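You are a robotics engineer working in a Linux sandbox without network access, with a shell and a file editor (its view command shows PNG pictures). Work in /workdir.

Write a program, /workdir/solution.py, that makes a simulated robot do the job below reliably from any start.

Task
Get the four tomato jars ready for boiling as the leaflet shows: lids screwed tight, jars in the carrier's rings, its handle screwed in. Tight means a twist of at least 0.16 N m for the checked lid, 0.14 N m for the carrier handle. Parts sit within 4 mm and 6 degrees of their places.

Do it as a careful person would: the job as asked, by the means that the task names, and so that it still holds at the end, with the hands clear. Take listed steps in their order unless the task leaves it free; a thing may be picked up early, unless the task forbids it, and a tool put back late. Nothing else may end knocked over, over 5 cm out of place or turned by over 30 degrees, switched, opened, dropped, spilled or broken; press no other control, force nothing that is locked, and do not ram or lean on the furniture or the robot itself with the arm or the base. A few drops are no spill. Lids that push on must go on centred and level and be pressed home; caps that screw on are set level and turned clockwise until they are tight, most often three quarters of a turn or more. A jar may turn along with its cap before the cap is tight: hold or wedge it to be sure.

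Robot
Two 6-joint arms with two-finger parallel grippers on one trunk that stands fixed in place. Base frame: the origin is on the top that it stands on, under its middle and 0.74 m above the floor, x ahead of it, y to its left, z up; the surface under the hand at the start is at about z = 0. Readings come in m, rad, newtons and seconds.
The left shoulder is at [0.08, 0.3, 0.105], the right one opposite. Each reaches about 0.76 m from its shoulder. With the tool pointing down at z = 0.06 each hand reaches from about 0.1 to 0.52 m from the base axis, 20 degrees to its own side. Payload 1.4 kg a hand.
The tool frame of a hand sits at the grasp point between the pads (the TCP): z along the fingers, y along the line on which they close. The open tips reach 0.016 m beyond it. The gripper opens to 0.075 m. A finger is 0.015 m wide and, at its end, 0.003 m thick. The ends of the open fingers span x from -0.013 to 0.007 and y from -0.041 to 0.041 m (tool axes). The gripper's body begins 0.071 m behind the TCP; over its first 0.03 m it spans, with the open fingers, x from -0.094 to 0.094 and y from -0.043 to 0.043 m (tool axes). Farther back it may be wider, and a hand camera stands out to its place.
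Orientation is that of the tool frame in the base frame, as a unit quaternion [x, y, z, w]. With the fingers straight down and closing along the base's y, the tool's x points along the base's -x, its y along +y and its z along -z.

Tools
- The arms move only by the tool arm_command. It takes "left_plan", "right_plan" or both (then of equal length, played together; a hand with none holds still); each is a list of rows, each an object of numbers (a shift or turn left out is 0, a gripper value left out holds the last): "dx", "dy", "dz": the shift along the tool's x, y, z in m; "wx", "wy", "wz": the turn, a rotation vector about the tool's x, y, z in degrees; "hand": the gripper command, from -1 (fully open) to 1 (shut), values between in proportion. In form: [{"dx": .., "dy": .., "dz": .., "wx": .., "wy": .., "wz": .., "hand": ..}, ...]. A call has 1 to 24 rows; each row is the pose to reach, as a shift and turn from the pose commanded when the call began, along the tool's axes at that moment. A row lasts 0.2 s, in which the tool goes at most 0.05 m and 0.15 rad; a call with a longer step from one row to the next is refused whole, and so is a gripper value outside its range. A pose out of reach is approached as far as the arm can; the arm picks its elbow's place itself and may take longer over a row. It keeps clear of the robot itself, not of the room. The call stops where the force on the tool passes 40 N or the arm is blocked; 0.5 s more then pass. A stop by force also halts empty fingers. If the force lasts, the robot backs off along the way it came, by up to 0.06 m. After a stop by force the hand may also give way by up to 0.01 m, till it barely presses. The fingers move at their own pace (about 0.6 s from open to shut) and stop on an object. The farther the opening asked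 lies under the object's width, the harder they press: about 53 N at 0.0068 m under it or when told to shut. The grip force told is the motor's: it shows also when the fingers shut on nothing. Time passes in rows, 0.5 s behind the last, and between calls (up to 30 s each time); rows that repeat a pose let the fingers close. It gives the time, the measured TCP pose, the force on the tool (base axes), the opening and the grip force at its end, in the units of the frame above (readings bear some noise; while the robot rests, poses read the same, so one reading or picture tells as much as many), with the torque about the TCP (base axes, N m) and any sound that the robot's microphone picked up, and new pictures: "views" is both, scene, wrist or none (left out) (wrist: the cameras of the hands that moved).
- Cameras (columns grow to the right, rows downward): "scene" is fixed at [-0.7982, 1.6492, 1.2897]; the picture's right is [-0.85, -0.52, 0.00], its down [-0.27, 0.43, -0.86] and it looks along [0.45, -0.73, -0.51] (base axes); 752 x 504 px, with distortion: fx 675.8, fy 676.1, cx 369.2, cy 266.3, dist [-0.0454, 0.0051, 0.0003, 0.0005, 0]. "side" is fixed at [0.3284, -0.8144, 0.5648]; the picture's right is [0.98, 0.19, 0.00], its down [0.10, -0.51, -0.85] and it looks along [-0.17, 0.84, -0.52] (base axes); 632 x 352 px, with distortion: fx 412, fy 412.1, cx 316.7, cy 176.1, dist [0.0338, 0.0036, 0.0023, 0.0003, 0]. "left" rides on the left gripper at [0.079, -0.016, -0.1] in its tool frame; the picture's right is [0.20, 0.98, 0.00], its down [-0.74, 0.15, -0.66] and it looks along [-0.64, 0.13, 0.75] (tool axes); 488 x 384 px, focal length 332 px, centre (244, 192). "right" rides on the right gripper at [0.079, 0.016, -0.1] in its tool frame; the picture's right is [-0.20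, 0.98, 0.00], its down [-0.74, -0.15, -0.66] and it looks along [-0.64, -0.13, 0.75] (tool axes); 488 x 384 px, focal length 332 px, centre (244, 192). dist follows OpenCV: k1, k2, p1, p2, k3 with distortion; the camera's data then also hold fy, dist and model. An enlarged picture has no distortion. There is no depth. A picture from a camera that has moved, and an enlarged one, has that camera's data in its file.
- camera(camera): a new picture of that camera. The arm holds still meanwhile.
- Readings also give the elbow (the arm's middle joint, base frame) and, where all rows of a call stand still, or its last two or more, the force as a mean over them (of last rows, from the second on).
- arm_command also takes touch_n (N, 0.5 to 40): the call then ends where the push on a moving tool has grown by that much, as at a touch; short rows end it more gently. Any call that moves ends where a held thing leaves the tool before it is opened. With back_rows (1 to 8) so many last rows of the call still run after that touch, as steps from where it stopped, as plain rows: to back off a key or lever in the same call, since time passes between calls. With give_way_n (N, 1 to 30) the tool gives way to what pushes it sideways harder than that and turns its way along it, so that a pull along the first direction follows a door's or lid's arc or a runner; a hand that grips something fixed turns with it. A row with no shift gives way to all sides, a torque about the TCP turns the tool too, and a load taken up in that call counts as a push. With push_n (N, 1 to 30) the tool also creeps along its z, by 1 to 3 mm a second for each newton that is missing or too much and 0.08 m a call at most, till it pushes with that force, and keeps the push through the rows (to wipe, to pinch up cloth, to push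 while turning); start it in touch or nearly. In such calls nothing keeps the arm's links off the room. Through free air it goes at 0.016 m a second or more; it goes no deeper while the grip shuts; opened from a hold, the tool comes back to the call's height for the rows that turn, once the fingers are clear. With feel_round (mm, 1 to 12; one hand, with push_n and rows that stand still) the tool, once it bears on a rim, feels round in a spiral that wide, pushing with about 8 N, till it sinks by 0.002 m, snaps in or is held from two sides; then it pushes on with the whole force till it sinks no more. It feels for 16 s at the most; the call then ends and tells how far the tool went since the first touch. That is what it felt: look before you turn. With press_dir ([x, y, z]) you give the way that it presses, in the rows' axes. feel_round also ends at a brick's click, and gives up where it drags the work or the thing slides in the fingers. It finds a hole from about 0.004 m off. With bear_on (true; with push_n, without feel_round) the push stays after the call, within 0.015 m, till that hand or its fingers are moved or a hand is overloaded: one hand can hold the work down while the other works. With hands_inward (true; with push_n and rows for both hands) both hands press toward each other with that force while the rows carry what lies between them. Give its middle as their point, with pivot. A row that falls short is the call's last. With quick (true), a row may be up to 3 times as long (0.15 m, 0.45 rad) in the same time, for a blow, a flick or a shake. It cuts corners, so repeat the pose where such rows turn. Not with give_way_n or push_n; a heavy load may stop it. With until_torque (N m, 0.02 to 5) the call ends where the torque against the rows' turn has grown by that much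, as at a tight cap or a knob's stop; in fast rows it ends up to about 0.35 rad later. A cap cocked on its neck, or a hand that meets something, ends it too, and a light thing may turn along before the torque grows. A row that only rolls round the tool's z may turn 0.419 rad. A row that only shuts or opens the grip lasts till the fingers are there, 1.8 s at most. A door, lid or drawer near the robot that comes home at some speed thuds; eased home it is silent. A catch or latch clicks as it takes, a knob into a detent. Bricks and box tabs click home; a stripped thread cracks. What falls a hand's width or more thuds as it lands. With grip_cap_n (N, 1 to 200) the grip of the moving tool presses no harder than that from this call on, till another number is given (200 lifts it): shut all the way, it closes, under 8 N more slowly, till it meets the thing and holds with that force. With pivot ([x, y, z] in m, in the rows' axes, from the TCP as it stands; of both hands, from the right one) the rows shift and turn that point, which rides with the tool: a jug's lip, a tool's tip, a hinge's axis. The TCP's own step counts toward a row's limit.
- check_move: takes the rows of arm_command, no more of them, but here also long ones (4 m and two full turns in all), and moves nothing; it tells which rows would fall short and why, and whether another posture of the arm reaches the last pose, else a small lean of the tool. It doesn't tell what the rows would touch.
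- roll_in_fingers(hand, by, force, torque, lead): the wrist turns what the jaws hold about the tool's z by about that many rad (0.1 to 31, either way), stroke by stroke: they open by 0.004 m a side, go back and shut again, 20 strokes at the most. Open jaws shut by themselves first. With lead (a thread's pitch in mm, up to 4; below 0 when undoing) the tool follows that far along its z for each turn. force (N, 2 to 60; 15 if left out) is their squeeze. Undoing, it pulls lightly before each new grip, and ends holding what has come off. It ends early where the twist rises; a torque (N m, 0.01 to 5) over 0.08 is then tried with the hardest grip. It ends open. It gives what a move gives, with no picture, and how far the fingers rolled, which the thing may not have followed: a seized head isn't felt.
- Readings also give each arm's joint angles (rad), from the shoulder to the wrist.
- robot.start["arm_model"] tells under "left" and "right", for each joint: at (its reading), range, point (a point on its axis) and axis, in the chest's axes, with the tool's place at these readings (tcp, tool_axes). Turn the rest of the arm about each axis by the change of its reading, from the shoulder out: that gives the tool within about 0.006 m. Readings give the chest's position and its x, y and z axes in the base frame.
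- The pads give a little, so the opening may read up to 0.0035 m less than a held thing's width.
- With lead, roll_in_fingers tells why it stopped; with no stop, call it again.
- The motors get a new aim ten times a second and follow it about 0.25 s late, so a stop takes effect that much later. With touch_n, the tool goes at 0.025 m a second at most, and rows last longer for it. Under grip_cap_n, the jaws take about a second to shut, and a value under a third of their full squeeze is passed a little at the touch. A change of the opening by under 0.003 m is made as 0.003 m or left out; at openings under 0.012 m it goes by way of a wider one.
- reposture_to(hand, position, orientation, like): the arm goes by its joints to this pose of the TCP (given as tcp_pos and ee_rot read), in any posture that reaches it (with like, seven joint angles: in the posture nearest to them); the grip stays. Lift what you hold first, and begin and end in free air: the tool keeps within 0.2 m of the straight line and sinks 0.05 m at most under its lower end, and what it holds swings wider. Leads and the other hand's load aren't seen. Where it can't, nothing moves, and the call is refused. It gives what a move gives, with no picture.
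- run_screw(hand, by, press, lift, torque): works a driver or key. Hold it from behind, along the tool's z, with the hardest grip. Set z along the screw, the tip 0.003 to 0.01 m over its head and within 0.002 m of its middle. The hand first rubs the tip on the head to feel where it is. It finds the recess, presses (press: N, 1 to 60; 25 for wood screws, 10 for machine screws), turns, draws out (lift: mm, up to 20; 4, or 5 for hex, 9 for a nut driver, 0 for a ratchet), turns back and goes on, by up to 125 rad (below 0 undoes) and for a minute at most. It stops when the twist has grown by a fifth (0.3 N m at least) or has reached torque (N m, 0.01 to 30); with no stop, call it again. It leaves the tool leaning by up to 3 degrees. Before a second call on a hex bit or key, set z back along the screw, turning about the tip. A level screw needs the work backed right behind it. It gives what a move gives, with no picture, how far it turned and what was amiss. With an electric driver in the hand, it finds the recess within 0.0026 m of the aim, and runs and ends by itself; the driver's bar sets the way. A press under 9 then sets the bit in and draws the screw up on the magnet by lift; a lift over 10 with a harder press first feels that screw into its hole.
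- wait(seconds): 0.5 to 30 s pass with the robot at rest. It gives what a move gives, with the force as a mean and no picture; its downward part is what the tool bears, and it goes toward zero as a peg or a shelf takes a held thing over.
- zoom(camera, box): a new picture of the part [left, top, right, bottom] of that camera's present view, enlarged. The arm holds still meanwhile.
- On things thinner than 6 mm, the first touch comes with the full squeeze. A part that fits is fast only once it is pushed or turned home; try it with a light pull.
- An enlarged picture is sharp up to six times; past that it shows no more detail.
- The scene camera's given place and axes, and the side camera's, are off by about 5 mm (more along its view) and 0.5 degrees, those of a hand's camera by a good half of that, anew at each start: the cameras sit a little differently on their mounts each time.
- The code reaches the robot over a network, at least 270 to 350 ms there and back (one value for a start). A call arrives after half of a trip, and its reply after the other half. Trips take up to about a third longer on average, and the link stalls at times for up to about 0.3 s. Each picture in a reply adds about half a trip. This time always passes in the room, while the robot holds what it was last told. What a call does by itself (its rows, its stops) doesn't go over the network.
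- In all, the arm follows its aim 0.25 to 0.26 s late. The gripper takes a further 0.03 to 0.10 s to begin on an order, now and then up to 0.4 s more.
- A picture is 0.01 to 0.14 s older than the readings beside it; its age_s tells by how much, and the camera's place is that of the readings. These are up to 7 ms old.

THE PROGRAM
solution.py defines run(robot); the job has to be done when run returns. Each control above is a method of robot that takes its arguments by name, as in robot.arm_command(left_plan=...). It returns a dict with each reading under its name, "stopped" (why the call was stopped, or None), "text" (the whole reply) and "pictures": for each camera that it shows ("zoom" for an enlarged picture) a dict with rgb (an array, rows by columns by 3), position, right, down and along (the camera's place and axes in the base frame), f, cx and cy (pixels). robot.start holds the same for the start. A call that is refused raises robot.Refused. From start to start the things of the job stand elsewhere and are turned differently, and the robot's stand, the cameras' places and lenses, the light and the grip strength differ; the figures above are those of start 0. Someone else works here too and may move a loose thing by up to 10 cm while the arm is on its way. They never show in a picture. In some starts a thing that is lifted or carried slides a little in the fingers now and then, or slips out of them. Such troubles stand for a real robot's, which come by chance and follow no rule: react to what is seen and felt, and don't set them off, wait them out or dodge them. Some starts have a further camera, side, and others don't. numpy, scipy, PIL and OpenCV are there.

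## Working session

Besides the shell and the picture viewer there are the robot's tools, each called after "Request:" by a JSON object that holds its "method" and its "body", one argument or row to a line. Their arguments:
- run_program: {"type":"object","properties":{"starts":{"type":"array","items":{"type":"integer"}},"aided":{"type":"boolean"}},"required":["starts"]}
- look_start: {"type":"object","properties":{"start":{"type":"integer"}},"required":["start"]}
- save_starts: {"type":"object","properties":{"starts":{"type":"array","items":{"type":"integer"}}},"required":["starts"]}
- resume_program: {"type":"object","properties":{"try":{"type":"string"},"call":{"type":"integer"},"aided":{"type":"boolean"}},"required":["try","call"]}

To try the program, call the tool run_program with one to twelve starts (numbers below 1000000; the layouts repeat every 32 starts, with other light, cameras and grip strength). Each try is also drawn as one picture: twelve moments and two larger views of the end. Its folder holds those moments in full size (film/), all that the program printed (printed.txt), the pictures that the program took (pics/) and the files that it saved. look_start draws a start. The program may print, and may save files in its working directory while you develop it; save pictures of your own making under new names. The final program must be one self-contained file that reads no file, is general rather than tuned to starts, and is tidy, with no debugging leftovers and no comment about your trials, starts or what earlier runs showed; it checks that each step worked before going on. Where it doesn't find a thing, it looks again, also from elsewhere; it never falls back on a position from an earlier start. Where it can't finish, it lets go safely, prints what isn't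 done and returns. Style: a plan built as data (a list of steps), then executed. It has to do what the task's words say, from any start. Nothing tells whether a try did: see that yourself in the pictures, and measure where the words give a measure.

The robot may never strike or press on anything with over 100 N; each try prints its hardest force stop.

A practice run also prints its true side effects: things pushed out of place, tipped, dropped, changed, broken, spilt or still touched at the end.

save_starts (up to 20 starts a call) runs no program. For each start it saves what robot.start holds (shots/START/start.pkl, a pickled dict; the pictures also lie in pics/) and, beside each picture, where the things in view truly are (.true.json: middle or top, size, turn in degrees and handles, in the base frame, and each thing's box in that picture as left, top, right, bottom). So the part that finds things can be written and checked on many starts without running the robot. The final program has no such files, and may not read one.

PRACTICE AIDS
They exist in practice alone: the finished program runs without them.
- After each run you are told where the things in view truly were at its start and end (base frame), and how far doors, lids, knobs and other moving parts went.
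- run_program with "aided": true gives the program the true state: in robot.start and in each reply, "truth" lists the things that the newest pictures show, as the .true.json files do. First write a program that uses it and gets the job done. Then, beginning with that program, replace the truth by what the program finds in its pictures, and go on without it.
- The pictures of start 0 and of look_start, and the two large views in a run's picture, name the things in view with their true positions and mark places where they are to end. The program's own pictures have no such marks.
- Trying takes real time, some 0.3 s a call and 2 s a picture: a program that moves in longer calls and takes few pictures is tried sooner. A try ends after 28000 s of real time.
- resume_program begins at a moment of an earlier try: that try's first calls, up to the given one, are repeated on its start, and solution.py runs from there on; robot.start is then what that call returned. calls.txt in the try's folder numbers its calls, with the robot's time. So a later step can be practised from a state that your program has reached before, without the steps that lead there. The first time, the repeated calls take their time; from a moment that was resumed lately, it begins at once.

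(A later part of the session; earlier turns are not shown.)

```bash
cd /workdir && cat src/f_find.py src/g_cell.py
```

```text
from e_see import *  # DEV
# ---------------------------------------------------------------------------
# The kinds of parts, and finding them in pictures from above
# ---------------------------------------------------------------------------


class Kind:
    """Parts of one kind: how many, their weight (kg), and their shape as cylinders and as spheres."""

    def __init__(self, name, count, weight, body, spheres):
        self.name, self.count, self.weight, self.body = name, count, weight, body
        self.spheres = np.array(spheres, float)
        self.radius = max(radius for radius, _, _ in body)
        self.half = max(high for _, _, high in body)


JAR = Kind("jar", 4, 0.25, [(JAR_R, -JAR_H / 2, JAR_H / 2)],
           [(0, 0, z, 0.029) for z in (-0.013, 0.013)] + [(*(0.018 * p + z * Z), 0.012) for p in CIRCLE[::8] for z in (-0.031, 0.031)])
LID = Kind("lid", 4, 0.0, [(LID_R, -LID_H / 2, LID_H / 2)], [(*(0.018 * p), 0.011) for p in [0 * Z, *CIRCLE[::6]]])
HANDLE = Kind("handle", 1, 0.08, [(KNOB_R, HANDLE_L / 2 - KNOB_L, HANDLE_L / 2), (ROD_R, -HANDLE_L / 2, HANDLE_L / 2),
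                                  (SOCKET_R, -HANDLE_L / 2, SOCKET_L - HANDLE_L / 2)],
              [(0, 0, -0.06, 0.015), (0, 0, 0.055, 0.019)] + [(0, 0, z, 0.009) for z in (-0.036, -0.014, 0.008, 0.028)])


class Thing:
    """A part, with its middle and axis: toward a jar's mouth, a lid's top, the handle's knob."""

    def __init__(self, kind, T, views=()):
        self.kind, self.T, self.views = kind, T, list(views)
        self.seat = None
        self.turned, self.down, self.tight, self.mouth_seen = 0.0, False, False, False
        self.missed_at = None

    @property
    def at(self):
        return self.T[:3, 3]

    @property
    def upright(self):
        return self.T[2, 2] > 0.8

    @property
    def model(self):
        lying, standing = {JAR: (JAR_SIDE, JAR_TOP), LID: (LID_TOP, LID_TOP), HANDLE: (HANDLE_SIDE, KNOB_TOP)}[self.kind]
        return standing if self.upright else lying

    def spheres(self):
        return np.column_stack([apply(self.T, self.kind.spheres[:, :3]), self.kind.spheres[:, 3]])

    def shapes(self):
        return [cylinder(self.T, *part) for part in self.kind.body]

    def gap_to(self, other):
        """The distance from its axis to another thing's surface."""
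        axis = apply(self.T, np.linspace(-1, 1, 7)[:, None] * max(self.kind.half - 0.015, 0) * Z)
        return min(shape(axis).min() for shape in other.shapes())

    def in_sight(self, view):
        """The share of its outline that a view could show."""
        eye = apply(inv(self.T), view.T[:3, 3])
        points = apply(self.T, np.vstack([part for part, _ in outline(self.model, eye)]))
        return (sample(view.free, view.project(points)[None]) > 250).mean() if len(points) > 10 else 0.0

    def colouring(self, view):
        """How red and how dark its middle is in a view (the handle's knob); None if hidden."""
        radius, low, high, _ = self.model[0]
        eye = apply(inv(self.T), view.T[:3, 3])
        face = frame((low + high) / 2 * Z, eye if low < high else Z)
        tones = Tones(view, view.project(apply(self.T @ face, radius * CIRCLE * np.array([0.2, 0.45, 0.7])[:, None, None])))
        if tones.free.mean() < 0.3:
            return None
        red = tones.red[tones.free]
        return red.mean(), np.percentile(red, 15), np.median(tones.dark[tones.free]), plain(tones)[tones.free].mean()

    def looks_right(self, view):
        seen = self.colouring(view)
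        if seen is None:
            return False
        red, least_red, dark, bare = seen
        if self.kind is JAR:
            return least_red > 0.12 and red > 0.17 if self.upright else red > (0.025 if dark > 0.5 else 0.045) and dark > -0.15
        if self.kind is LID:
            return bare > 0.7 and least_red < 0.1 and (red > 0.025 or dark < -0.1)
        return red < 0.05 and dark > 0.45


CELL = 0.003
CORNER = np.array([-0.06, -0.63])


class Chart:
    """The table from above at one height, merged from several views."""

    def __init__(self, views, height):
        x, y = np.meshgrid(CORNER[0] + CELL * np.arange(230), CORNER[1] + CELL * np.arange(440))
        self.points = np.stack([x, y, np.full_like(x, height)], -1)
        sums = np.zeros((6,) + x.shape, np.float32)
        for view in views:
            tones = Tones(view, view.project(self.points))
            way = view.T[:3, 3] - self.points
            weight = tones.free * way[..., 2] ** 2 / norm(way) ** 4
            board = ramp(tones.red, -0.012, -0.035) * ramp(tones.wood, 0.26, 0.2)
            for total, value in zip(sums, [plain(tones), ramp(tones.red, 0.02, 0.1), ramp(tones.red, 0.12, 0.25),
                                           ramp(tones.dark, 0.5, 1.1), board, 1]):
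                total += weight * value
        self.plain, self.reddish, self.red, self.dark, self.board = sums[:5] / (sums[5] + 0.05)
        self.known = sums[5] > 0.5

    def best(self, terms, headings, size):
        """For each cell the best score over the headings, and that heading.

        A term is a layer, a factor and a test of points in a template's frame; it adds the layer's mean there."""
        local = chart((0, 0), (size // CELL + 0.5) * CELL, CELL, 0.0) + [CELL / 2, CELL / 2, 0]
        score, heading = np.full(self.plain.shape, -9.0), np.zeros(self.plain.shape)
        for a in headings:
            x, y, _ = np.moveaxis(local @ rot(2, a), -1, 0)
            total = 0
            for layer, factor, test in terms:
                kernel = test(x, y).astype(np.float32)
                total = total + cv2.filter2D(layer, -1, factor * kernel / kernel.sum(), borderType=cv2.BORDER_CONSTANT)
            heading[total > score] = a
            score = np.maximum(score, total)
        return score, heading

    def search(self, terms, headings, size, least, apart, allowed=True, most=8):
        """Level poses of the best matches."""
        score, heading = self.best(terms, headings, size)
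        cells = list(zip(*peaks(score * allowed, int(apart / CELL) * 2 + 1, least)))[:most]
        return [pose(self.points[cell], rot(2, heading[cell])) for cell in cells]


def within_disc(inner, outer, at=0.0):
    return lambda x, y: (np.hypot(x - at, y) >= inner) & (np.hypot(x - at, y) < outer)


def within_box(half_x, half_y, at=0.0, band=None):
    def test(x, y):
        beyond = np.maximum(np.abs(x - at) - half_x, np.abs(y) - half_y)
        return beyond < 0 if band is None else (beyond > 0.002) & (beyond < band)
    return test


def find_leaflet(views):
    """The middle of the leaflet's front foot edge."""
    table = Chart(views, 0.0)
    paper = table.plain * (1 - table.dark)
    terms = [(paper, 1, within_box(0.009, 0.21, 0.009)), (paper, -0.7, within_box(0.006, 0.21, -0.006)),
             (paper, -0.3, lambda x, y: (np.abs(x - 0.006) < 0.009) & (np.abs(np.abs(y) - 0.225) < 0.015))]
    found = table.search(terms, rad(np.arange(-8, 9, 1)), 0.245, 0.35, 0.1, table.points[..., 0] > 0.35)
    return found[0] if found else None


def find_boards(views):
    table = Chart(views, BOARD_H)
    layer = np.maximum(table.board, table.plain * 0.5).astype(np.float32) - 0.5 * table.known.astype(np.float32)
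    terms = [(layer, 1, within_box(*BOARD_HALF)), (layer, -0.6, within_box(*BOARD_HALF, band=0.014)),
             (layer, 0.3, within_box(*(BOARD_HALF - 0.014), band=0.014))]
    return [laid_flat(T) for T in table.search(terms, rad(np.arange(-90, 90, 3)), 0.19, 0.13, 0.1, most=2)]


def find_trivet(views):
    table = Chart(views, TRIVET_H)
    iron = table.plain * ramp(table.dark, 0, 0.3)
    terms = [(iron, 1, within_box(0.02, TRIVET_HALF, 0.02)), (iron, -0.6, within_box(0.007, TRIVET_HALF, -0.007)),
             (iron, -0.4, lambda x, y: (np.abs(x - 0.02) < 0.02) & (np.abs(np.abs(y) - TRIVET_HALF - 0.007) < 0.007))]
    found = table.search(terms, [0], 0.1, 0.45, 0.1, table.points[..., 0] > 0.35, most=1)
    return [laid_flat(T) for T in found]


def find_full_carrier(views, like):
    """The carrier's pose by the tops of its four jars, turned much like before; None if they don't show."""
    tops = Chart(views, 0.087)
    layer = ramp(cv2.blur(tops.reddish, (5, 5)), 0, 0.3)
    terms = [(layer, factor, lambda x, y, test=test: test(np.abs(x) - RINGS[0, 0], np.abs(y) - RINGS[0, 1]))
             for factor, test in ((1, within_disc(0, 0.02)), (-0.7, within_disc(0.033, 0.04)))]
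    headings = np.arctan2(like[1, 0], like[0, 0]) + rad(np.arange(-24, 25, 3))
    found = tops.search(terms, headings, 0.09, 0.45, 0.1, norm(tops.points - like[:3, 3]) < 0.18, 1)
    return laid_flat(found[0]) if found else None


def candidates(views, allowed):
    """Things that the views may show, where a test of points allows them."""
    low, high = Chart(views, 0.022), Chart(views, 0.083)
    area = allowed(low.points)
    terms = [(high.red, 1, within_disc(0, 0.017)), (high.red, -0.5, within_disc(0.027, 0.036))]
    found = [Thing(JAR, pose([*T[:2, 3], 0.047])) for T in high.search(terms, [0], 0.04, 0.35, 0.025, area)]

    body = low.reddish * np.maximum(low.plain, 0.3)
    terms = [(body, 1, within_box(0.032, 0.02)), (body, -0.8, within_box(0.039, 0.027, band=0.012))]
    found += [Thing(JAR, frame([*T[:2, 3], 0.03], T[:3, 0]))
              for T in low.search(terms, rad(np.arange(0, 180, 10)), 0.07, 0.35, 0.035, area, 10)]

    face = low.plain * (1 - low.dark) * (0.6 + 0.4 * ramp(cv2.blur(low.reddish, (5, 5)), 0, 0.3))
    terms = [(face, 1, within_disc(0, 0.021)), (face, -0.8, within_disc(0.029, 0.038))]
    found += [Thing(LID, pose([*T[:2, 3], 0.014])) for T in low.search(terms, [0], 0.04, 0.25, 0.03, area, 12)]

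    steel = low.plain * (1 - low.reddish)
    terms = [(steel * low.dark, 0.5, within_disc(0, 0.011, 0.056)), (steel * low.dark, -0.5, within_disc(0.021, 0.028, 0.056)),
             (steel, 0.5, within_box(0.052, 0.003, -0.012)), (steel, -0.5, within_box(0.04, 0.008, -0.005, 0.008)),
             (steel, 0.15, within_disc(0, 0.009, -0.06))]
    return found + [Thing(HANDLE, frame([*T[:2, 3], 0.02], T[:3, 0]))
                    for T in low.search(terms, rad(np.arange(0, 360, 5)), 0.09, 0.2, 0.03, area, 4)]


def refit(thing, views, spread=None, within=0.012, trust_last=False):
    """Fit a thing to the views that could show it; returns those that do, and their share."""
    if spread is None:
        spread = [0.015, 0.006] + ([0.005, 0.005] if thing.kind is JAR and thing.upright else [0.25, 0.25])
    sight = [thing.in_sight(view) for view in views]
    views = [view for view, share in zip(views, sight) if share > 0.35]
    thing.T, counts = fit_outline(thing.model, thing.T, views, spread, within, trust_last)
    shares = counts[:, 0] / np.maximum(counts[:, 1], 1)
    good = [(view, share) for view, share in zip(views, shares)
            if share > (0.5 if thing.upright and thing.kind is not HANDLE else 0.3) and thing.looks_right(view)]
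    return [view for view, _ in good], sum(share for _, share in good) / (len(views) + 0.5)


def follow_up(thing, views, spread=None, within=0.006):
    """Move a thing to where the last of these views shows it; tells whether that one does."""
    guess = Thing(thing.kind, thing.T)
    shown = views[-1] in refit(guess, views, spread, within, True)[0]
    if shown:
        thing.T = guess.T
    return shown
from f_find import *  # DEV
def trace(*words): pass  # DEV
# ---------------------------------------------------------------------------
# What is known of the table, and moving and looking about over it
# ---------------------------------------------------------------------------

PARK = np.array([-0.9, -0.6, 1.7, 1.45, 1.57, 0])
SURVEY = np.array([[-1.33, -0.68, 1.97, 1.41, 1.83, -1.48], [-0.56, -0.57, 1.98, 1.42, 2.14, -1.89],
                   [-1.22, -0.18, 1.71, 1.39, 0.71, 1.70], [-1.07, -0.67, 2.19, 1.27, 1.20, 1.86],
                   [-1.01, -0.58, 1.83, 1.33, 1.09, 1.33], [-0.08, -0.79, 2.16, 1.43, 1.20, 1.80],
                   [0.21, -0.20, 1.36, 1.43, 1.18, 1.78], [0.32, -0.32, 1.69, 1.43, 1.10, 1.72],
                   [0.43, 0.21, 1.35, 1.44, 0.75, 1.77], [0.60, -0.66, 1.91, 1.30, 1.57, 1.60],
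                   [0.93, -0.39, 1.70, 1.20, 1.45, 1.90]])
BODY = np.array([[*foot(hand)[:2], z, 0.042] for hand in SIDE for z in (0.02, 0.06, 0.1)] + [[0, 0, 0.03, 0.055]]
                + [[-0.28 * z, 0, 0.06 + z, 0.045] for z in np.arange(0, 0.3, 0.05)])
SKIM = 0.005  # flat supports count as this much lower, since fingertips have to come close to them


def robot_spheres(hand, q, width):
    centres, radii = arm_spheres(hand, q)
    tool = hand_spheres(hand, width)
    return np.column_stack([np.r_[centres, apply(forward(hand, q), tool[:, :3])], np.r_[radii, tool[:, 3]]])


def robot_shape(hand, q, width, spare=0.01):
    """What the other arm has to keep clear of; the robot itself asks for more room round the elbow."""
    spheres = robot_spheres(hand, q, width)
    spheres[3:13, 3] += [0.05] + 9 * [spare]
    return balls(spheres)


class Cell:
    def __init__(self, robot):
        self.arms = [Arm(robot, hand) for hand in SIDE]
        self.carrier = self.leaflet = self.rings = None
        self.boards, self.trivets, self.things, self.misses = [], [], [], []
        self.mapped, self.surveys = False, 0
        self.rng = np.random.default_rng(0)

    def other(self, arm):
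        return self.arms[arm is self.arms[0]]

    def nearer_arm(self, point):
        return min(self.arms, key=lambda arm: norm(point - foot(arm.hand)))

    def loose(self, kind):
        return [thing for thing in self.things if thing.kind is kind and thing.seat is None]

    def seated(self, kind, seat):
        return next((thing for thing in self.things if thing.kind is kind and thing.seat == seat), None)

    def empty_rings(self):
        return self.rings[[self.seated(JAR, k) is None for k in range(len(RINGS))]]

    def move_carrier(self, carrier):
        for thing in self.things:
            if thing.seat is not None:
                thing.T = pose(apply(carrier @ inv(self.carrier), thing.at))
        self.carrier = carrier

    def carrier_in(self, view):
        """The carrier's pose as the holes of its empty rings show it, and how many more of them show than fail to."""
        for thing in self.things:
            view.hide(thing.spheres())
        carrier, hits, misses = track_carrier(view, self.carrier, self.empty_rings())
        return carrier, hits - misses

    @contextlib.contextmanager
    def risking(self, T):
        """Remember a tool pose if the work there goes wrong."""
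        try:
            yield
        except Trouble:
            self.misses.append(T)
            raise

    def bad_luck(self, T):
        """A cost for tool poses like those at which something went wrong."""
        return sum(3 * ramp(norm(T[:, :3, 3] - miss[:3, 3]), 0.03, 0.01) * ramp(norm((T - miss)[:, :3, :2]).sum(1), 0.8, 0.3)
                   for miss in self.misses) + np.zeros(len(T))

    def supports(self):
        return [level(-SKIM)] + [box(T, [*-BOARD_HALF, -0.1], [*BOARD_HALF, BOARD_H - SKIM]) for T in self.boards]

    def obstacles(self, skip=()):
        front, half = (pose(0.44 * X), 0.4) if self.leaflet is None else (self.leaflet, 0.22)
        shapes = MAST + [box(front @ pose(-0.003 * X, rot(1, 0.45)), [0, -half, -0.1], [0.3, half, 0.3])]
        shapes += [box(T, [0, -TRIVET_HALF, 0], [0.18, TRIVET_HALF, TRIVET_H]) for T in self.trivets]
        shapes += [cylinder(T @ pose(PEG_AT * X), 0.003, 0, 0.022) for T in self.boards if T[1, 3] < self.carrier[1, 3]]
        if self.carrier is not None:
            shapes += [cylinder(self.carrier, PLATE_R, -0.1, PLATE_H - SKIM)]
            shapes += [cylinder(self.carrier @ pose(ring), RING_R - 0.002, 0, RING_TOP - 0.002) for ring in RINGS]
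        return shapes + [shape for thing in self.things if thing not in skip for shape in thing.shapes()]

    def shapes(self, arm, skip=(), parked=False):
        """All that an arm has to keep clear of; until the table is mapped, that is the whole height of a jar."""
        other = self.other(arm)
        shapes = [robot_shape(other.hand, PARK if parked else other.q, other.width, 0.02), cylinder(pose(foot(other.hand)), 0.065, -0.1, 0.04)]
        if not self.mapped:
            shapes.append(lambda p: np.maximum(p[..., 2] - 0.1, 0.135 - norm(p[..., :2] - foot(arm.hand)[:2])))
        return shapes + self.supports() + self.obstacles([*skip, arm.held and arm.held.thing])

    def go(self, arm, goal, width=None, margin=0.022):
        """Move an arm, with what it holds, to these joint angles; an empty hand goes to this width."""
        width = None if arm.held else width
        if np.abs(arm.q - goal).max() < 0.02 and width is None:
            return
        load = arm.held.grip.carrying(arm.held.thing.kind) if arm.held else NOTHING
        space = Space(arm, self.shapes(arm) + [level(0.012)], max(arm.width, width or 0), load)
        for margin in margin + np.array([0, 0.02, 0.04]):
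            way = space.route(arm.q, goal, margin, self.rng) or space.route(arm.q, goal, 0.01, self.rng)
            if way and arm.follow(way, grip=None if width is None else 1 - 2 * width / OPENING):
                return
        raise NoWay(f"found no free way for the {arm.hand} arm")

    def park(self, arm):
        if np.abs(arm.q - PARK).max() > 0.15:
            self.go(arm, PARK, OPENING)

    def view(self, arm, at=None, radius=0.0):
        view = arm.look(at, radius)
        other = self.other(arm)
        view.hide(np.vstack([BODY, robot_spheres(arm.hand, arm.q, arm.width)[8:13], robot_spheres(other.hand, other.q, other.width)]))
        return view

    def viewpoints(self, arm, point, distances, slants):
        """Joint angles from which the camera has a point in the free part of its picture, and its places."""
        round_ = rad(np.arange(0, 360, 15))
        side, slant, distance, roll = grid(round_, slants, distances, round_)
        cameras = pose(point) @ turn(2, side) @ turn(1, np.pi - slant) @ pose(-distance[:, None] * Z) @ turn(2, roll - side)
        q, slack = arm.reach(cameras @ turn(0, -0.25) @ inv(arm.mount))
        return q[slack > 0.06], cameras[slack > 0.06, :3, 3]

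    def vantage(self, arm, point, top, distances, slants, shapes, screens, dislike):
        """How flawed the best view of a point is, and its joint angles, clear of the shapes; None if there are none.

        Flaws are screens before its top, and the dislike for the direction from the point to the camera."""
        q, eyes = self.viewpoints(arm, point, distances, slants)
        if arm.held or not len(q):
            return np.inf, None
        sight = top + unit(eyes - top)[:, None] * np.arange(0.03, min(distances), 0.015)[:, None]
        flaw = dislike(unit(eyes - point)) + 10 * ramp(np.minimum.reduce([shape(sight).min(1) for shape in screens]), 0.025, 0) ** 2
        cost = flaw + norm((q - arm.q) * [1, 1, 1, 0.7, 0.7, 0.4]) + 8 * norm(eyes - point)
        space = Space(arm, shapes + [level(0.03)])
        for part in np.array_split(np.argsort(cost + self.rng.uniform(0, 0.2, len(q))), len(q) // 200 + 1):
            free = part[space.clearance(q[part]) > 0.02]
            if len(free):
                return flaw[free[0]], q[free[0]]
        return np.inf, None

    def look_at(self, arm, thing, dislike, slants=(0.15, 0.35, 0.55), wide=False, worst=np.inf):
        """A picture of a thing, by this arm and from close by if that gives a good one."""
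        top = thing.at + thing.upright * thing.kind.half * Z
        below = [other for other in self.things if other is thing or other.seat is not None and other.seat == thing.seat]
        screens = self.obstacles(below) + [cylinder(pose(foot(hand)), 0.045, -0.1, 0.04) for hand in SIDE]
        ranges = ((0.28, 0.31) if wide else (0.19, 0.24, 0.3), slants), ((0.27, 0.33, 0.38), (*slants, slants[-1] + 0.15))
        options = []
        for arm, choices in itertools.product((arm, self.other(arm)), ranges):
            flaw, q = self.vantage(arm, thing.at, top, *choices, self.shapes(arm, parked=True), screens, dislike)
            if flaw < worst:
                options.append((flaw + 0.6 * len(options), arm, q))
            if flaw < 2.5:
                break
        if not options:
            raise NoWay(f"found no place from which to see the {thing.kind.name}")
        _, arm, q = min(options, key=lambda option: option[0])
        self.park(self.other(arm))
        self.go(arm, q, OPENING)
        return self.view(arm, None if wide else thing.at, thing.kind.half + 0.05)

    def inspect(self, arm, thing, tries=2):
        """Fit a thing to close pictures from two sides; tells whether it is there."""
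        views, good = [], []
        telling = np.eye(3) if thing.upright else thing.T[:3, :2]
        while len(good) < 2 and len(views) < tries + len(good):
            seen = np.reshape([view.T[:3, 3] - thing.at for view in views], (-1, 1, 3)) @ telling
            views.append(self.look_at(arm, thing, lambda ways: 4 * ramp(angle(ways @ telling, seen), 0.6, 0.2).sum(0)))
            if len(views) > 1:
                guess = Thing(thing.kind, thing.T)
                good, score = refit(guess, views)
                trace("inspect", guess, len(views), len(good), round(score, 2))  # DEV
        if len(good) < 2:
            return False
        thing.T, thing.views = guess.T, good
        if thing.kind is JAR and not thing.upright and not thing.mouth_seen:
            self.find_mouth(arm, thing)
        return True

    def find_mouth(self, arm, jar):
        """Look at the ends of a lying jar, as far as they can be seen: the tomato shows bright only through its mouth."""
        ends, glows, views = [jar.T[:3, 2], -jar.T[:3, 2]], [0.0, 0.0], []
        for k, end in enumerate(ends):
            with contextlib.suppress(NoWay):
                if max(glows) < 0.1:
                    views.append(self.look_at(arm, jar, lambda ways: 8 * ramp(ways @ end, 0.7, 0.4), (0.55, 0.75, 0.95), worst=6.5))
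                    glows[k] = glow(views[-1], jar.at + 0.03 * end) - 0.58
        if max(glows) > -0.03 and np.ptp(glows) > 0.06:
            jar.T, jar.mouth_seen = frame(jar.at, ends[np.argmax(glows)]), True
            jar.views = refit(jar, jar.views + views, within=0.008)[0]
        trace("mouth", jar, jar.mouth_seen, np.array(glows) * 100)  # DEV

    def survey(self, shaken=0.0):
        """Pictures of the whole table from both arms; shaken moves the places that they are taken from."""
        views, self.surveys = [], self.surveys + 1
        for arm in self.arms:
            self.park(self.other(arm))
            space = Space(arm, self.shapes(arm))
            for q in np.clip(SURVEY + self.rng.normal(0, shaken, SURVEY.shape), Q_MIN + 0.08, Q_MAX - 0.08):
                with contextlib.suppress(NoWay):
                    if space.clearance(q)[0] > 0.015:
                        self.go(arm, q, OPENING, 0.03)
                        views.append(self.view(arm))
        return views

    def calibrate_arms(self, sightings):
        """Show each camera the empty carrier in many more postures, and fit the arms' errors."""
        centre, taken = self.carrier[:3, 3], []
        for arm in self.arms[::-1]:
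            self.park(self.other(arm))
            q = self.viewpoints(arm, centre, (0.27, 0.32, 0.38), (0.1, 0.3, 0.5, 0.65))[0]
            q = q[Space(arm, self.shapes(arm)).clearance(q) > 0.03]
            chosen, apart = [], q[:, 5] + 9
            while len(chosen) < min(8, len(q)):
                chosen.append(q[apart.argmax()])
                apart = np.minimum(apart, norm((q - chosen[-1]) * [1, 1, 1, 1, 1, 0.5]))
            for goal in sorted(chosen, key=lambda q: -q[5]):
                with contextlib.suppress(NoWay):
                    self.go(arm, goal, margin=0.025)
                    taken += filter(None, [sight_carrier(self.view(arm, centre, 0.115), centre)])
        self.carrier, agreeing = calibrate(self.arms, sightings + taken, self.carrier)
        trace("calibrated", len(sightings), len(taken), len(agreeing))  # DEV
        if min(sum(sighting.view.arm is arm for sighting in agreeing) for arm in self.arms) < 4:
            raise Trouble("saw the carrier too seldom to calibrate the arms")
        if len(agreeing) < len(sightings + taken) - 2:
            raise Trouble("the pictures of the carrier do not agree")

    def take_stock(self, views, likely):
        """Find the loose parts anew, also at likely places; doubtful ones get a close look. Tells whether all are known."""
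        def allowed(points):
            local = apply(inv(self.leaflet), points.reshape(-1, 3)).reshape(points.shape)
            return ((local[..., 0] < 0) | (np.abs(local[..., 1]) > 0.23)) & (points[..., 0] < 0.6)

        def wanted(thing):
            return (sum(other.kind is thing.kind for other in self.things) < thing.kind.count
                    and all(thing.gap_to(other) > 0.4 * min(thing.kind.radius, thing.kind.half) for other in self.things))
        self.things = [thing for thing in self.things if thing.seat is not None]
        found = [(refit(thing, views)[1], thing) for thing in candidates(views, allowed) + [Thing(*pair) for pair in likely]]
        for score, thing in sorted(found, key=lambda pair: -pair[0]):
            with contextlib.suppress(NoWay):
                if score > 0.1 and wanted(thing) and (score > 0.55 or self.inspect(self.nearer_arm(thing.at), thing) and wanted(thing)):
                    self.things.append(thing)
                    trace("found", thing, round(score, 2))  # DEV
        return len(self.things) == JAR.count + LID.count + HANDLE.count
```

```bash
cd /workdir && cat src/h_plan.py
```

```text
from g_cell import *  # DEV
# ---------------------------------------------------------------------------
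# Grips, and choosing which arm takes a part how, and where to
# ---------------------------------------------------------------------------


class Grip:
    """The tool's pose on a part, up to a turn about the part's axis, with its cost at any place and at a seat."""

    def __init__(self, lean, height, depth, width, back, cost=0.0, seat_cost=np.inf, play=0.016):
        self.T = pose(height * Z) @ turn(1, np.pi - rad(lean)) @ pose([0.003, 0, -depth])
        self.height, self.width, self.back, self.cost, self.seat_cost = height, width, back, cost, seat_cost
        self.opening = width + play

    def carrying(self, kind):
        return np.column_stack([apply(inv(self.T), kind.spheres[:, :3]), kind.spheres[:, 3]])

    def as_it_lies(self, T):
        """This grip on a part seen at T in the tool's frame; the pads centre it between them."""
        axis = T[:3, 2] * [1, 0, 1]
        middle = apply(T, self.height * Z) * [1, 0, 1] - self.height * unit(axis)
        grip = copy.copy(self)
        grip.T = inv(pose(middle, rot(1, np.arctan2(axis[0], axis[2]))))
        return grip


def tip_grip(lean, height, past, width, cost):
    """A slanting grip with the fingertips at a height, and their foremost corners only so far past the part's axis."""
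    short = 0.01 * np.cos(rad(lean)) - past
    return Grip(lean, height - short / np.tan(rad(abs(lean))), TIP + short / np.sin(rad(abs(lean))), width, 0.035, cost, play=0.009)


class Held:
    def __init__(self, thing, grip):
        self.thing, self.grip = thing, grip


GRIPS = {
    JAR: [Grip(lean, 0.014, 0, 2 * JAR_R, 0.06, abs(lean) / 200, (lean / 32) ** 2) for lean in (0, 10, -10, 20, -20, 30, 38, 45)]
    + [Grip(lean, 0.008, 0, 2 * JAR_R, 0.055, 0.25) for lean in (-35, 50, 55, 60, -48, -55)]
    + [Grip(sign * lean, 0, 0, 2 * JAR_R, 0.055, 0.1) for lean in (70, 90, 110, 125, 135) for sign in (1, -1)],
    LID: [Grip(lean, 0.008 * abs(np.sin(rad(lean))), 0.0125, 2 * LID_R, 0.035, (lean / 45) ** 2, (lean / 26) ** 2)
          for lean in (0, 10, -10, 20, -20, 30, -30, 40, -38)],
    HANDLE: [Grip(lean, 0.057, 0.005, 2 * KNOB_R, 0.04, 0.1, 0.0) for lean in (48, 56, 64, 72, 80, 90, -48, -56)]
    + [Grip(sign * lean, 0.012, 0.009, 2 * ROD_R, 0.04, 0.1) for lean in (55, 72, 90, 108, 125) for sign in (1, -1)],
}
CRAMPED_GRIPS = {
    JAR: [Grip(lean, 0.018, 0, 2 * JAR_R, 0.06, 0.8, (lean / 32) ** 2, 0.009) for lean in range(-30, 50, 10)]
    + [Grip(sign * lean, height, depth, 2 * JAR_R, 0.05, 0.6 + 20 * abs(height), play=0.01) for sign in (1, -1)
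       for lean in (50, 60, 75, 90, 105, 120, 130) for height in (-0.02, -0.01, 0, 0.01, 0.017) for depth in (0, 0.008)],
    LID: [Grip(lean, 0.008 * abs(np.sin(rad(lean))), 0.0135, 2 * LID_R, 0.03, 0.8 + (lean / 45) ** 2, (lean / 26) ** 2, 0.008)
          for lean in range(-40, 45, 5)],
    HANDLE: [Grip(sign * lean, height, 0.01, 2 * ROD_R, 0.04, 0.6, play=0.012)
             for sign in (1, -1) for lean in (50, 70, 90, 110, 130) for height in (-0.025, -0.005, 0.025)],
}
# Grips for turning, and for holding a jar still in its ring.
LID_TURNS = [Grip(lean, height, 0.0112, 2 * LID_R, 0.025, (lean / 40) ** 2 + cost, play=0.012)
             for height, cost, leans in [(0.002, 0, (0, 8, -8, 15, -15, 22, -22, 30, -30, 38, 45, 52)), (0.005, 0.7, (38, 45, 52, 59))]
             for lean in leans] + [tip_grip(lean, -0.004, 0.004, 2 * LID_R, (lean / 40) ** 2 + 1.5) for lean in (45, 52, 59)]
KNOB_TURNS = [Grip(lean, 0.058, 0.004, 2 * KNOB_R, 0.03, (lean / 30) ** 2) for lean in (0, 10, 20, 30, 40, 50)]
PINCHES = [tip_grip(lean, height, past, 2 * JAR_R, (66 - abs(lean)) / 50 + (lean > 0) + cost)
           for lean in (-38, -45, -52, -59, -66, 52, 59, 66) for height in (-0.009, -0.004, 0.002, 0.01, 0.015)
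           for past, cost in ((0.006, 0), (0.002, 2), (-0.002, 6))]
AROUND = turn(2, rad(np.arange(0, 360, 7.5)))
LIFT = 0.04
RELAY_COST = 2.0


def lifted(T, by):
    """Poses higher by this much; close to an arm's foot, whose shoulder overhangs, also farther from it."""
    away = (T[..., :3, 3] - np.where(T[..., 1:2, 3] > 0, foot("left"), foot("right"))) * [1, 1, 0]
    return pose(by * Z + np.minimum(by, LIFT) * ramp(norm(away), 0.15, 0.12)[..., None] * unit(away)) @ T


def holds(cell, arm, thing, places, grip, rise=LIFT):
    """For each place of a part, the best tool pose of a grip and its cost.

    The open hand has to get there along its fingers, and the part has to be able to rise from there.
    A plan keeps some room to spare, since the part will not sit in the fingers quite as planned."""
    least_slack, least_clear = (0.01, 0.001) if arm.held else (0.035, 0.004)
    T = (places[:, None] @ AROUND @ grip.T).reshape(-1, 4, 4)
    cost = np.where((T[:, 2, 2] < 0.1) & (np.abs(T[:, 2, 1]) < 0.45), grip.cost + 2 * np.abs(T[:, 2, 1]) ** 2, np.inf)
    shapes = cell.shapes(arm, [thing], parked=True)
    empty, loaded = Space(arm, shapes, grip.opening), Space(arm, shapes, grip.width, grip.carrying(thing.kind))
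    stages = [(T, empty), (backed(T, grip.back), empty), (lifted(T, rise), loaded)]
    for poses, _ in stages:
        live = np.isfinite(cost)
        slack = arm.reach(poses[live])[1]
        cost[live] += np.where(slack > least_slack, 0.15 * ramp(slack, 0.25, 0.03), np.inf)
    for poses, space in stages:
        live = np.isfinite(cost)
        if live.any():
            clear = space.clearance(inverse(arm.hand, poses[live])[0])
            cost[live] += np.where(clear > least_clear, 0.65 * ramp(clear, 0.014, 0.001), np.inf)
    cost = (cost + cell.bad_luck(T)).reshape(len(places), -1)
    best = cost.argmin(1) + len(AROUND) * np.arange(len(places))
    return T[best], cost.min(1)


def free_places(cell, thing, upright, most):
    """Poses at which a part could rest on the table or a board, well clear of all else."""
    kind = thing.kind
    sides = [T[1, 3] for T in cell.boards] + [cell.carrier[1, 3]]
    x, y, heading = grid(np.arange(0.12, 0.45, 0.025), np.arange(min(sides) - 0.08, max(sides) + 0.08, 0.025),
                         [0] if upright else rad(np.arange(0, 360, 20)))
    height = kind.half if upright else (kind.body[0][0] + kind.body[-1][0]) / 2
    slope = 0 if upright else np.pi / 2 - (kind.body[0][0] - kind.body[-1][0]) / (1.6 * kind.half)
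    T = pose(np.column_stack([x, y, np.full(len(x), height)])) @ turn(2, heading) @ turn(1, slope)
    centres, radii = apply(T, kind.spheres[:, :3]), kind.spheres[:, 3]
    shapes = cell.obstacles([thing]) + [cylinder(pose(foot(hand)), 0.09, -0.2, 0) for hand in SIDE]
    shapes.append(cylinder(cell.carrier, PLATE_R + 0.01, 0, 0.2))
    good = np.minimum.reduce([(shape(centres) - radii).min(1) for shape in shapes]) > 0.015
    for board in cell.boards:
        outside = box(board, [*-BOARD_HALF, -1], [*BOARD_HALF, 1])(centres)
        on = (outside + radii).max(1) < -0.003
        good &= on | ((outside - radii).min(1) > 0.01)
        T[on, 2, 3] += BOARD_H
    return cell.rng.permutation(T[good])[:most]


def first_move(cell, thing, goals, rise=LIFT, seat=True):
    """The cheapest way to bring a part to one of the goals, putting it down twice at most on the way.

    Returns its cost, and the arm, grip and place of its first move; the place is None for a goal."""
    def costs(ways, places, rise=LIFT):
        return np.array([holds(cell, arm, thing, places, grip, rise)[1] for arm, grip in ways]).T
    ways = list(itertools.product(cell.arms, GRIPS[thing.kind]))
    start = costs(ways, thing.T[None])[0]
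    if start.min() > 0.7:
        more = list(itertools.product(cell.arms, CRAMPED_GRIPS[thing.kind]))
        cramped = costs(more, thing.T[None])[0]
        keep = [k for k in np.argsort(cramped)[:10] if np.isfinite(cramped[k])]
        ways, start = ways + [more[k] for k in keep], np.r_[start, cramped[keep]]
    end = costs(ways, goals, rise).min(0) + [grip.seat_cost if seat else 0 for _, grip in ways]
    direct = start + end + 2 * RELAY_COST * (seat and thing.kind is JAR and not thing.upright)
    best = direct.min(), *ways[direct.argmin()], None
    places, table = np.zeros((0, 4, 4)), np.zeros((0, len(ways)))
    useful = [k for k in range(len(ways)) if np.isfinite(min(start[k], end[k]))]
    for upright, most, enough in ((True, 60, 1.4 * RELAY_COST), (False, 150, 2.4 * RELAY_COST)):
        if best[0] < enough or thing.kind is (HANDLE if upright else LID) or np.isinf(max(start.min(), end.min())):
            continue
        more = free_places(cell, thing, upright, most)
        if not len(more):
            continue
        part = np.full((len(more), len(ways)), np.inf)
        tried = range(len(ways)) if thing.kind is JAR and not thing.upright else useful
        part[:, tried] = costs([ways[k] for k in tried], more)
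        places, table = np.r_[places, more], np.r_[table, part]
        onward = (table + end).min(1) + RELAY_COST
        onward = np.minimum(onward, (table + (table + onward[:, None]).min(0)).min(1) + RELAY_COST)
        total = start + table + onward[:, None]
        place, way = np.unravel_index(total.argmin(), total.shape)
        if total.min() < best[0]:
            best = total.min(), *ways[way], places[place]
    return best


class Round:
    """The poses of one arm in one grip all round an upright part, clockwise, with their clearance."""
    STEP = np.pi / 32

    def __init__(self, cell, thing, arm, grip):
        self.arm, self.grip = arm, grip
        self.T = pose(thing.at) @ turn(2, -self.STEP * np.arange(64)) @ grip.T
        stack = [other for other in cell.things if other.seat == thing.seat]
        space = Space(arm, cell.shapes(arm, stack, parked=True), grip.opening)
        q, clear = zip(space.rate(raised(self.T, -0.003), 0.04), space.rate(backed(self.T, grip.back), 0.02))
        self.clear, self.cost = np.minimum(*clear), grip.cost + cell.bad_luck(self.T)
        self.stages = [(inverse(arm.hand, self.T)[0], grip.width - 0.002), (q[0], grip.opening), (q[1], grip.opening)]

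    def best_stroke(self, enough, other=None):
        """The cost of its handiest stroke, clear of the other arm's shape, and its arm, grip, first pose and length."""
        clear = self.clear.copy()
        for q, width in self.stages:
            live = clear > 0.004
            if other is not None and live.any():
                clear[live] = np.minimum(clear[live], Space(self.arm, [other], width).clearance(q[live]) + 0.004)
        steps = np.arange(enough + 1)
        least = np.minimum.accumulate(clear[(np.arange(64)[:, None] + steps) % 64], 1)
        cost = 2 * enough / np.maximum(steps, 1) - 2 + 1.5 * ramp(least, 0.014, 0.004) + 8 * ramp(least, 0.008, 0.004) ** 2
        cost = np.where((least > 0.004) & (steps > 2), cost + self.cost[:, None], np.inf)
        first, steps = np.unravel_index(cost.argmin(), cost.shape)
        return cost.min(), (self.arm, self.grip, self.T[first], steps * self.STEP)


def plan_strokes(cell, thing, grips):
    """The arm, grip, first pose and length (rad) of the strokes with which to screw a part down."""
    cost, strokes = min((Round(cell, thing, arm, grip).best_stroke(22) for arm in cell.arms for grip in grips),
                        key=lambda pair: pair[0])
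    if np.isinf(cost):
        raise Trouble(f"no arm has room to turn the {thing.kind.name}")
    return strokes


def plan_held_strokes(cell, lid, jar):
    """The arm, grip and pose with which to hold a jar still, and the strokes of the other arm on its lid."""
    pinches = [(around.cost[k] + ramp(around.clear[k], 0.012, 0.003), around, k)
               for around in (Round(cell, jar, arm, grip) for arm in cell.arms for grip in PINCHES)
               for k in np.nonzero(around.clear > 0.003)[0]]
    turns = [Round(cell, lid, arm, grip) for arm in cell.arms for grip in LID_TURNS]
    least, best = np.inf, None
    for cost, pinch, k in sorted(pinches, key=lambda entry: entry[0]):
        if cost > least - 0.3:
            break
        other = robot_shape(pinch.arm.hand, inverse(pinch.arm.hand, pinch.T[k])[0], pinch.grip.width - 0.002)
        for around in turns:
            if around.arm is not pinch.arm and cost + around.grip.cost < least:
                more, strokes = around.best_stroke(6, other)
                if cost + more < least:
                    least, best = cost + more, ((pinch.arm, pinch.grip, pinch.T[k]), strokes)
    if best is None:
        raise Trouble("the hands have no room to hold the jar and turn its lid")
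    trace("turning", round(least, 2), len(pinches))  # DEV
    return best
```

```bash
cd /workdir && cat src/i_skill.py
```

```text
from h_plan import *  # DEV
# ---------------------------------------------------------------------------
# Picking up, setting down and screwing
# ---------------------------------------------------------------------------

FAST, SLOW = 0.1, 0.035  # rad a row, along a thread and at its end


def best_hold(cell, arm, thing, places, grip, rise=LIFT):
    """The best of these places for a grip, and the tool's pose there."""
    T, cost = holds(cell, arm, thing, places, grip, rise)
    if np.isinf(cost.min()):
        raise Trouble(f"the {arm.hand} arm has no room for the {thing.kind.name}")
    return places[cost.argmin()], T[cost.argmin()]


def same_hold(T, place, grip):
    """The tool's pose for a grip on a part at this place that is turned most like T."""
    options = place @ turn(2, rad(np.arange(0, 360, 0.25))) @ grip.T
    return options[norm((options - T)[:, :3, :3].reshape(-1, 9)).argmin()]


def room_above(cell, arm, T, rise):
    """A pose above T for the loaded hand: by rise at least, and above the jars if the arm can."""
    poses = lifted(T, np.arange(rise, max(rise, 0.17 - T[2, 3]) + 0.005, 0.01)[:, None])
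    space = Space(arm, cell.shapes(arm), arm.width, arm.held.grip.carrying(arm.held.thing.kind))
    return poses[max(np.cumprod(space.rate(poses, 0.06)[1] > 0.004).sum() - 1, 0)]


def stand_before(cell, arm, grip, T, alone=True):
    if alone:
        cell.park(cell.other(arm))
    with cell.risking(T):
        cell.go(arm, inverse(arm.hand, backed(T, grip.back))[0], grip.opening)


def close_fingers(arm, grip, name):
    arm.set_grip(grip.width - 0.01)
    trace("closed", arm)  # DEV
    if not -0.005 < arm.width - grip.width < 0.002:
        arm.set_grip(grip.opening)
        raise Trouble(f"the fingers did not close on the {name} as they should")


def take_hold(cell, arm, grip, T, name):
    """Move the open hand along its fingers to T, and close it there."""
    with cell.risking(T):
        arm.settle(backed(T, grip.back), 0.002, 4)
        if not arm.feel_toward(T):
            arm.settle(T)
        trace("at grip", arm, T)  # DEV
        if norm((arm.T - T)[:3, 3]) > 0.005:
            raise Trouble(f"the fingers met something on their way to the {name}")
        close_fingers(arm, grip, name)


def open_fingers(arm, grip, push=0):
    """Open, and take back a push at the same time."""
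    arm.send(raised(arm.aim, 0.0002 * push)[None], grip=1 - 2 * grip.opening / OPENING)
    arm.aim = arm.read


def pick_up(cell, arm, thing, grip):
    """Take a part; tells False, with nothing touched, when a last look does not show it where it was."""
    T = best_hold(cell, arm, thing, thing.T[None], grip)[1]
    stand_before(cell, arm, grip, T)
    view = cell.view(arm, thing.at, thing.kind.half + 0.03)
    if thing.in_sight(view) > 0.5:
        shown = follow_up(thing, thing.views + [view])
        trace("last look", thing, shown)  # DEV
        if not shown and (thing.missed_at is None or norm(thing.at - thing.missed_at) > 0.005):
            thing.missed_at = thing.at
            return False
        T = same_hold(T, thing.T, grip)
    take_hold(cell, arm, grip, T, thing.kind.name)
    arm.held = Held(thing, grip.as_it_lies(inv(arm.T) @ thing.T))
    if arm.glide(room_above(cell, arm, arm.T, LIFT), 0.015) not in (None, FELL_SHORT):
        raise Trouble(f"the {thing.kind.name} did not come up")
    return True


def look_in_hand(cell, arm, base=None):
    """Measure anew how the held part sits in the fingers, and where the part below it is, as far as they show."""
    thing, grip = arm.held.thing, arm.held.grip
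    view = cell.view(arm)
    thing.T = view.tool @ inv(grip.T)
    tilt = 0.12 if thing.kind is LID else 0.01
    shown = thing.kind is not HANDLE and thing.in_sight(view) > 0.4 and follow_up(thing, [view], [0.004, 0.004, tilt, tilt], 0.01)
    if thing.kind is LID and (T := fit_checks(view, thing.T)) is not None:
        thing.T, shown = T, True
        trace("checks")  # DEV
    if shown:
        arm.held.grip = grip.as_it_lies(inv(view.tool) @ thing.T)
    trace("in hand", thing, shown, untwist(grip.T @ inv(arm.held.grip.T)) * [1e3, 1e3, 1e3, 57, 57, 57])  # DEV
    if base is not None:
        view.hide(thing.spheres())
        if base.in_sight(view) > 0.35:
            shown = follow_up(base, [view], [0.003, 0.0005, 0.002, 0.002])
            trace("base", base, shown)  # DEV


def bring_over(cell, arm, places, rise=LIFT, base=None):
    """Bring the held part high over the best of these places, which go with the base; returns the tool's goal."""
    thing = arm.held.thing
    for _ in range(3):
        grip, was = arm.held.grip, base and base.at
        place, T = best_hold(cell, arm, thing, places, grip, rise)
        cell.go(arm, inverse(arm.hand, room_above(cell, arm, T, rise))[0])
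        look_in_hand(cell, arm, base)
        if base is not None:
            places = place = pose((base.at - was) * [1, 1, 0]) @ place[None]
        if angle(grip.T[2, :3], arm.held.grip.T[2, :3]) < 0.06:
            break
    T = same_hold(T, place.reshape(4, 4), arm.held.grip)
    arm.settle(raised(T, arm.T[2, 3] - T[2, 3]), 0.002, 2)
    return T


def hover(arm, T, height):
    """Come down to a height over T. Each of the last steps corrects the one before, so no joint has to turn back."""
    if arm.glide(raised(T, min(height + 0.011, arm.T[2, 3] - T[2, 3])), 0.012):
        raise Trouble(f"the {arm.held.thing.kind.name} was stopped on its way down")
    for left in (0.008, 0.0055, 0.0035, 0.002, 0.001, 0.0005, 0):
        arm.settle(raised(T, height + left), 0, 1)
        if left < 0.003 and norm((arm.T - T)[:2, 3]) < 0.0006:
            break
    trace("hover", arm, raised(T, height))  # DEV


def let_go(arm):
    thing, grip = arm.held.thing, arm.held.grip
    thing.T, thing.views, arm.held = arm.T @ inv(grip.T), [], None
    open_fingers(arm, grip)
    arm.glide(backed(thing.T @ grip.T, grip.back), 0.015)
    return thing


def put_down(cell, arm, places):
    """Put the held part on the best of these free places."""
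    T = bring_over(cell, arm, places)
    with cell.risking(T):
        hover(arm, T, 0.014)
        met = arm.lower(T[2, 3] - 0.018)
        trace("down", arm, T, met, arm.held.thing)  # DEV
        if not met or arm.T[2, 3] - T[2, 3] > 0.012:
            raise Trouble(f"the {arm.held.thing.kind.name} did not come to rest where it should")
    let_go(arm)


def land(cell, arm, T, rim):
    """Lower the held part toward T; returns the share of the rim's height by which its highest side stays up."""
    thing, level = arm.held.thing, (T @ inv(arm.held.grip.T))[2, 3]
    if not arm.lower(T[2, 3] - 0.012):
        raise Trouble(f"the {thing.kind.name} met nothing to rest on")
    for push in (10, 0):
        look_in_hand(cell, arm)
        share = (thing.at[2] + thing.kind.radius * norm(thing.T[:2, 2]) - level) / rim
        trace("down", arm, T, thing, round(float(share), 2))  # DEV
        if not push or not 0.25 < share < 0.8:
            return share
        arm.press(push, 5)


def put_home(cell, arm, T, rim, play):
    """Lower the held part into its seat, where the tool is at T. The seat has a rim so high, and so much play.

    A part that lands on the rim is lifted and tried at the likeliest spot that is left; it leans away from the seat."""
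    thing, place = arm.held.thing, (T @ inv(arm.held.grip.T))[:3, 3]
    spots = chart(place, 4 * play, play / 4, place[2]).reshape(-1, 3)
    chance = np.exp(-norm(spots - place) / (0.6 * play))
    with cell.risking(T):
        for k in range(8):
            hover(arm, T, rim + play / 2)
            over = (arm.T @ inv(arm.held.grip.T))[:3, 3]
            if land(cell, arm, T, rim) < 0.5 + 0.03 * k:
                return
            away = (np.array([over, thing.at])[:, None] - spots) * [1, 1, 0]
            chance *= (0.02 + ramp(norm(away).min(0), 0.5 * play, 1.5 * play)) * (0.2 + ramp(unit(away[1]) @ thing.T[:3, 2], 0, 0.1))
            arm.glide(raised(arm.T, 0.014), 0.012)
            T = same_hold(T, pose(spots[chance.argmax()]), arm.held.grip)
            if Space(arm, cell.shapes(arm), arm.held.grip.opening).rate(T[None], 0.005)[1][0] < -0.004:
                break
        raise Trouble(f"the {thing.kind.name} did not go into its place")


def watch_stud(cell, holder, T):
    """Bring the free arm to where it sees the stud while the holder goes down to T; returns its view and the stud's top."""
    arm, near = cell.other(holder), apply(cell.carrier, STUD_TOP * Z)
    low = [robot_shape(holder.hand, inverse(holder.hand, raised(T, by))[0], holder.width) for by in (0, 0.05, 0.1)]
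    tried = np.zeros((0, 1, 3))
    for _ in range(3):
        q = cell.vantage(arm, near, near, (0.27, 0.31, 0.35, 0.4), (0.28, 0.35, 0.43), cell.shapes(arm) + low + holder.held.thing.shapes(),
                         cell.obstacles([holder.held.thing]) + low, lambda ways: 4 * ramp(angle(ways, tried), 0.3, 0.1).sum(0))[1]
        if q is None:
            break
        cell.go(arm, q, OPENING)
        view = cell.view(arm, near + 0.01 * Z, 0.035)
        stud, score = match_edges(view, STUD_END, near, 0.008)
        trace("stud", (stud, stud - near, view.T[:3, 3] - near), round(float(score), 2))  # DEV
        if score > 0.35:
            return view, stud
        tried = np.r_[tried, [[view.T[:3, 3] - near]]]
    raise Trouble("did not get to see the stud")


def set_on_stud(cell, arm, T):
    """Lower the held handle to T under the other arm's eye. Where its socket lands on top of the stud, aim better."""
    watcher, knob = cell.other(arm), apply(T @ inv(arm.held.grip.T), arm.held.grip.height * Z)
    empty, stud = watch_stud(cell, arm, T)

    def socket_at(*heights):
        """For each height of its end over the stud's top, how far the socket is seen beside the stud, and how clearly."""
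        view = cell.view(watcher, apply(cell.carrier, (STUD_TOP + 0.01) * Z), 0.035)
        found = [match_edges(view, SOCKET_END, stud + height * Z, 0.018, empty) for height in heights]
        trace("socket", *[w for socket, score in found for w in ((socket - stud) * 1e3, round(float(score), 2))])  # DEV
        if max(score for _, score in found) < 0.1:
            raise Trouble("lost sight of the handle's socket")
        return [((socket - stud) * [1, 1, 0], score) for socket, score in found]

    def landing():
        """How far beside the stud the socket has landed, and whether it looks sunk onto it."""
        (off, on_top), (sunk_off, sunk) = socket_at(0, THREAD_TOP - STUD_TOP)
        return off, sunk > on_top and norm(sunk_off) < 0.003

    def swung(T, off):
        """The handle can only swing about its knob in the fingers, so that is how it is steered."""
        return pose(knob) @ twist(np.r_[0, 0, 0, np.cross(Z, off) / (knob[2] - THREAD_TOP)]) @ pose(-knob) @ T

    def sink(height):
        """Press lightly down from this height over T, as far as the handle goes."""
        while True:
            arm.play(raised(T, height - np.array([[0.002], [0.006]])))
            was, height = height, arm.T[2, 3] - T[2, 3]
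            trace("rub", 0, np.zeros(2), np.zeros(2), (arm.T - T)[:3, 3] * 1e3, arm.held.thing)  # DEV
            if height > was - 0.0008 or height < -0.01:
                return height

    if arm.feel_toward(raised(T, 0.018), 0.012):
        raise Trouble("the handle met something on its way down")
    hover(arm, T, 0.016)
    T, top, creep = swung(T, socket_at(0.008)[0][0]), 0.008, np.zeros(3)
    for k in range(20):
        arm.play(raised(T, top + np.array([[0.012], [0.01], [0.006], [0.003]])))
        height = sink(top + 0.002)
        off, sunk = landing()
        top = max(height, top)
        if not sunk and norm(off) < 0.003:
            arm.play(pose(0.002 * np.r_[CIRCLE[::8], CIRCLE[::8], [0 * Z]] + (height - 0.005) * Z) @ T)
            was, height = height, sink(height)
            sunk = height < was - 0.002 and landing()[1]
        if sunk and height < top - 0.004:
            return cell.park(watcher)
        arm.play(raised(T, top + np.array([[0.004], [0.01]])))
        creep += 0.3 * (k > 0) * np.clip(off, -0.003, 0.003)
        T = swung(T, 0.7 * off + creep)
    raise Trouble("the handle did not find its stud")


def fetch(cell, thing, goals, rise=LIFT):
    """Take a part in such a grip that it can be brought to a goal, after putting it down as often as that needs.

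    A lying jar whose ends can't be seen is first laid in the open."""
    for _ in range(7):
        arm = first_move(cell, thing, goals, rise)[1] if thing.views else cell.nearer_arm(thing.at)
        if not cell.inspect(arm, thing, 3):
            raise Trouble(f"the {thing.kind.name} is no longer where it was")
        known = thing.kind is not JAR or thing.upright or thing.mouth_seen
        aims = goals if known else free_places(cell, thing, False, 40)
        cost, arm, grip, place = first_move(cell, thing, aims, rise, known)
        trace("plan", thing, round(cost, 2), arm.hand, (GRIPS[thing.kind] + CRAMPED_GRIPS[thing.kind]).index(grip), None if place is None else (place[:3, 3], place[:3, 2]))  # DEV
        if np.isinf(cost):
            break
        if pick_up(cell, arm, thing, grip):
            if place is None and known:
                return arm
            put_down(cell, arm, aims if place is None else place[None])
    raise Trouble(f"found no way to bring the {thing.kind.name} to its place")


def about(point, angles):
    """Turns about the upright axis through a point."""
    return pose(point) @ turn(2, angles) @ pose(-point)


def stroke(arm, grip, length, pace, push, torque):
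    """Press the gripped part down and turn it clockwise; returns how far, and whether the torque ended it."""
    arm.press(push, 3 + push // 7)
    start = arm.T
    angles = np.linspace(0, -length, min(int(np.ceil(abs(length) / pace)), 23) + 1)[1:]
    stopped = arm.play(about((start @ inv(grip.T))[:3, 3], angles) @ start, until_torque=torque, **arm.pressing(push))
    turned = start[:3, :3] @ arm.T[:3, :3].T
    trace("stroke", arm, round(float(np.degrees(np.arctan2(turned[1, 0], turned[0, 0])))), stopped and stopped[:60])  # DEV
    return np.arctan2(turned[1, 0], turned[0, 0]), bool(stopped) and "torque" in stopped


def screw(cell, thing, strokes, most, push, torques, give, helper=None):
    """Screw a part down, by `most` rad at most; tells whether it came to a stop.

    A stroke has to end on the first torque, and a further one on the second with no more than some give (rad)."""
    arm, grip, first, length = strokes
    trace("strokes", arm.hand, round(float(np.degrees(np.arctan2(grip.T[0, 2], -grip.T[2, 2])))), round(float(np.degrees(length))))  # DEV
    stand_before(cell, arm, grip, first, not helper)
    take_hold(cell, arm, grip, first, thing.kind.name)
    stops = 0
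    while True:
        step = SLOW if stops or helper else FAST
        turned, stopped = stroke(arm, grip, min(length, 22 * step, most + 0.1), step, push, torques[stops > 0])
        tight = stopped and stops > 0 and turned < give * stops
        stops = stopped * (1 + stops * bool(turned < 0.3))
        thing.turned, most = thing.turned + turned, most - max(turned, 0.2)
        open_fingers(arm, grip, push)
        if helper:
            helper.take_readings(arm.reply)
            if helper.width < 2 * JAR_R - 0.007:
                raise Trouble("the jar slipped out of the fingers that held it still")
        if tight or most < 0:
            break
        arm.play(about(thing.at, np.linspace(-turned, 0, int(abs(turned) / 0.135) + 2)) @ first)
        arm.settle(first, 0.001)
        close_fingers(arm, grip, thing.kind.name)
    arm.glide(backed(about(thing.at, -turned) @ first, grip.back), 0.015)
    return tight
```

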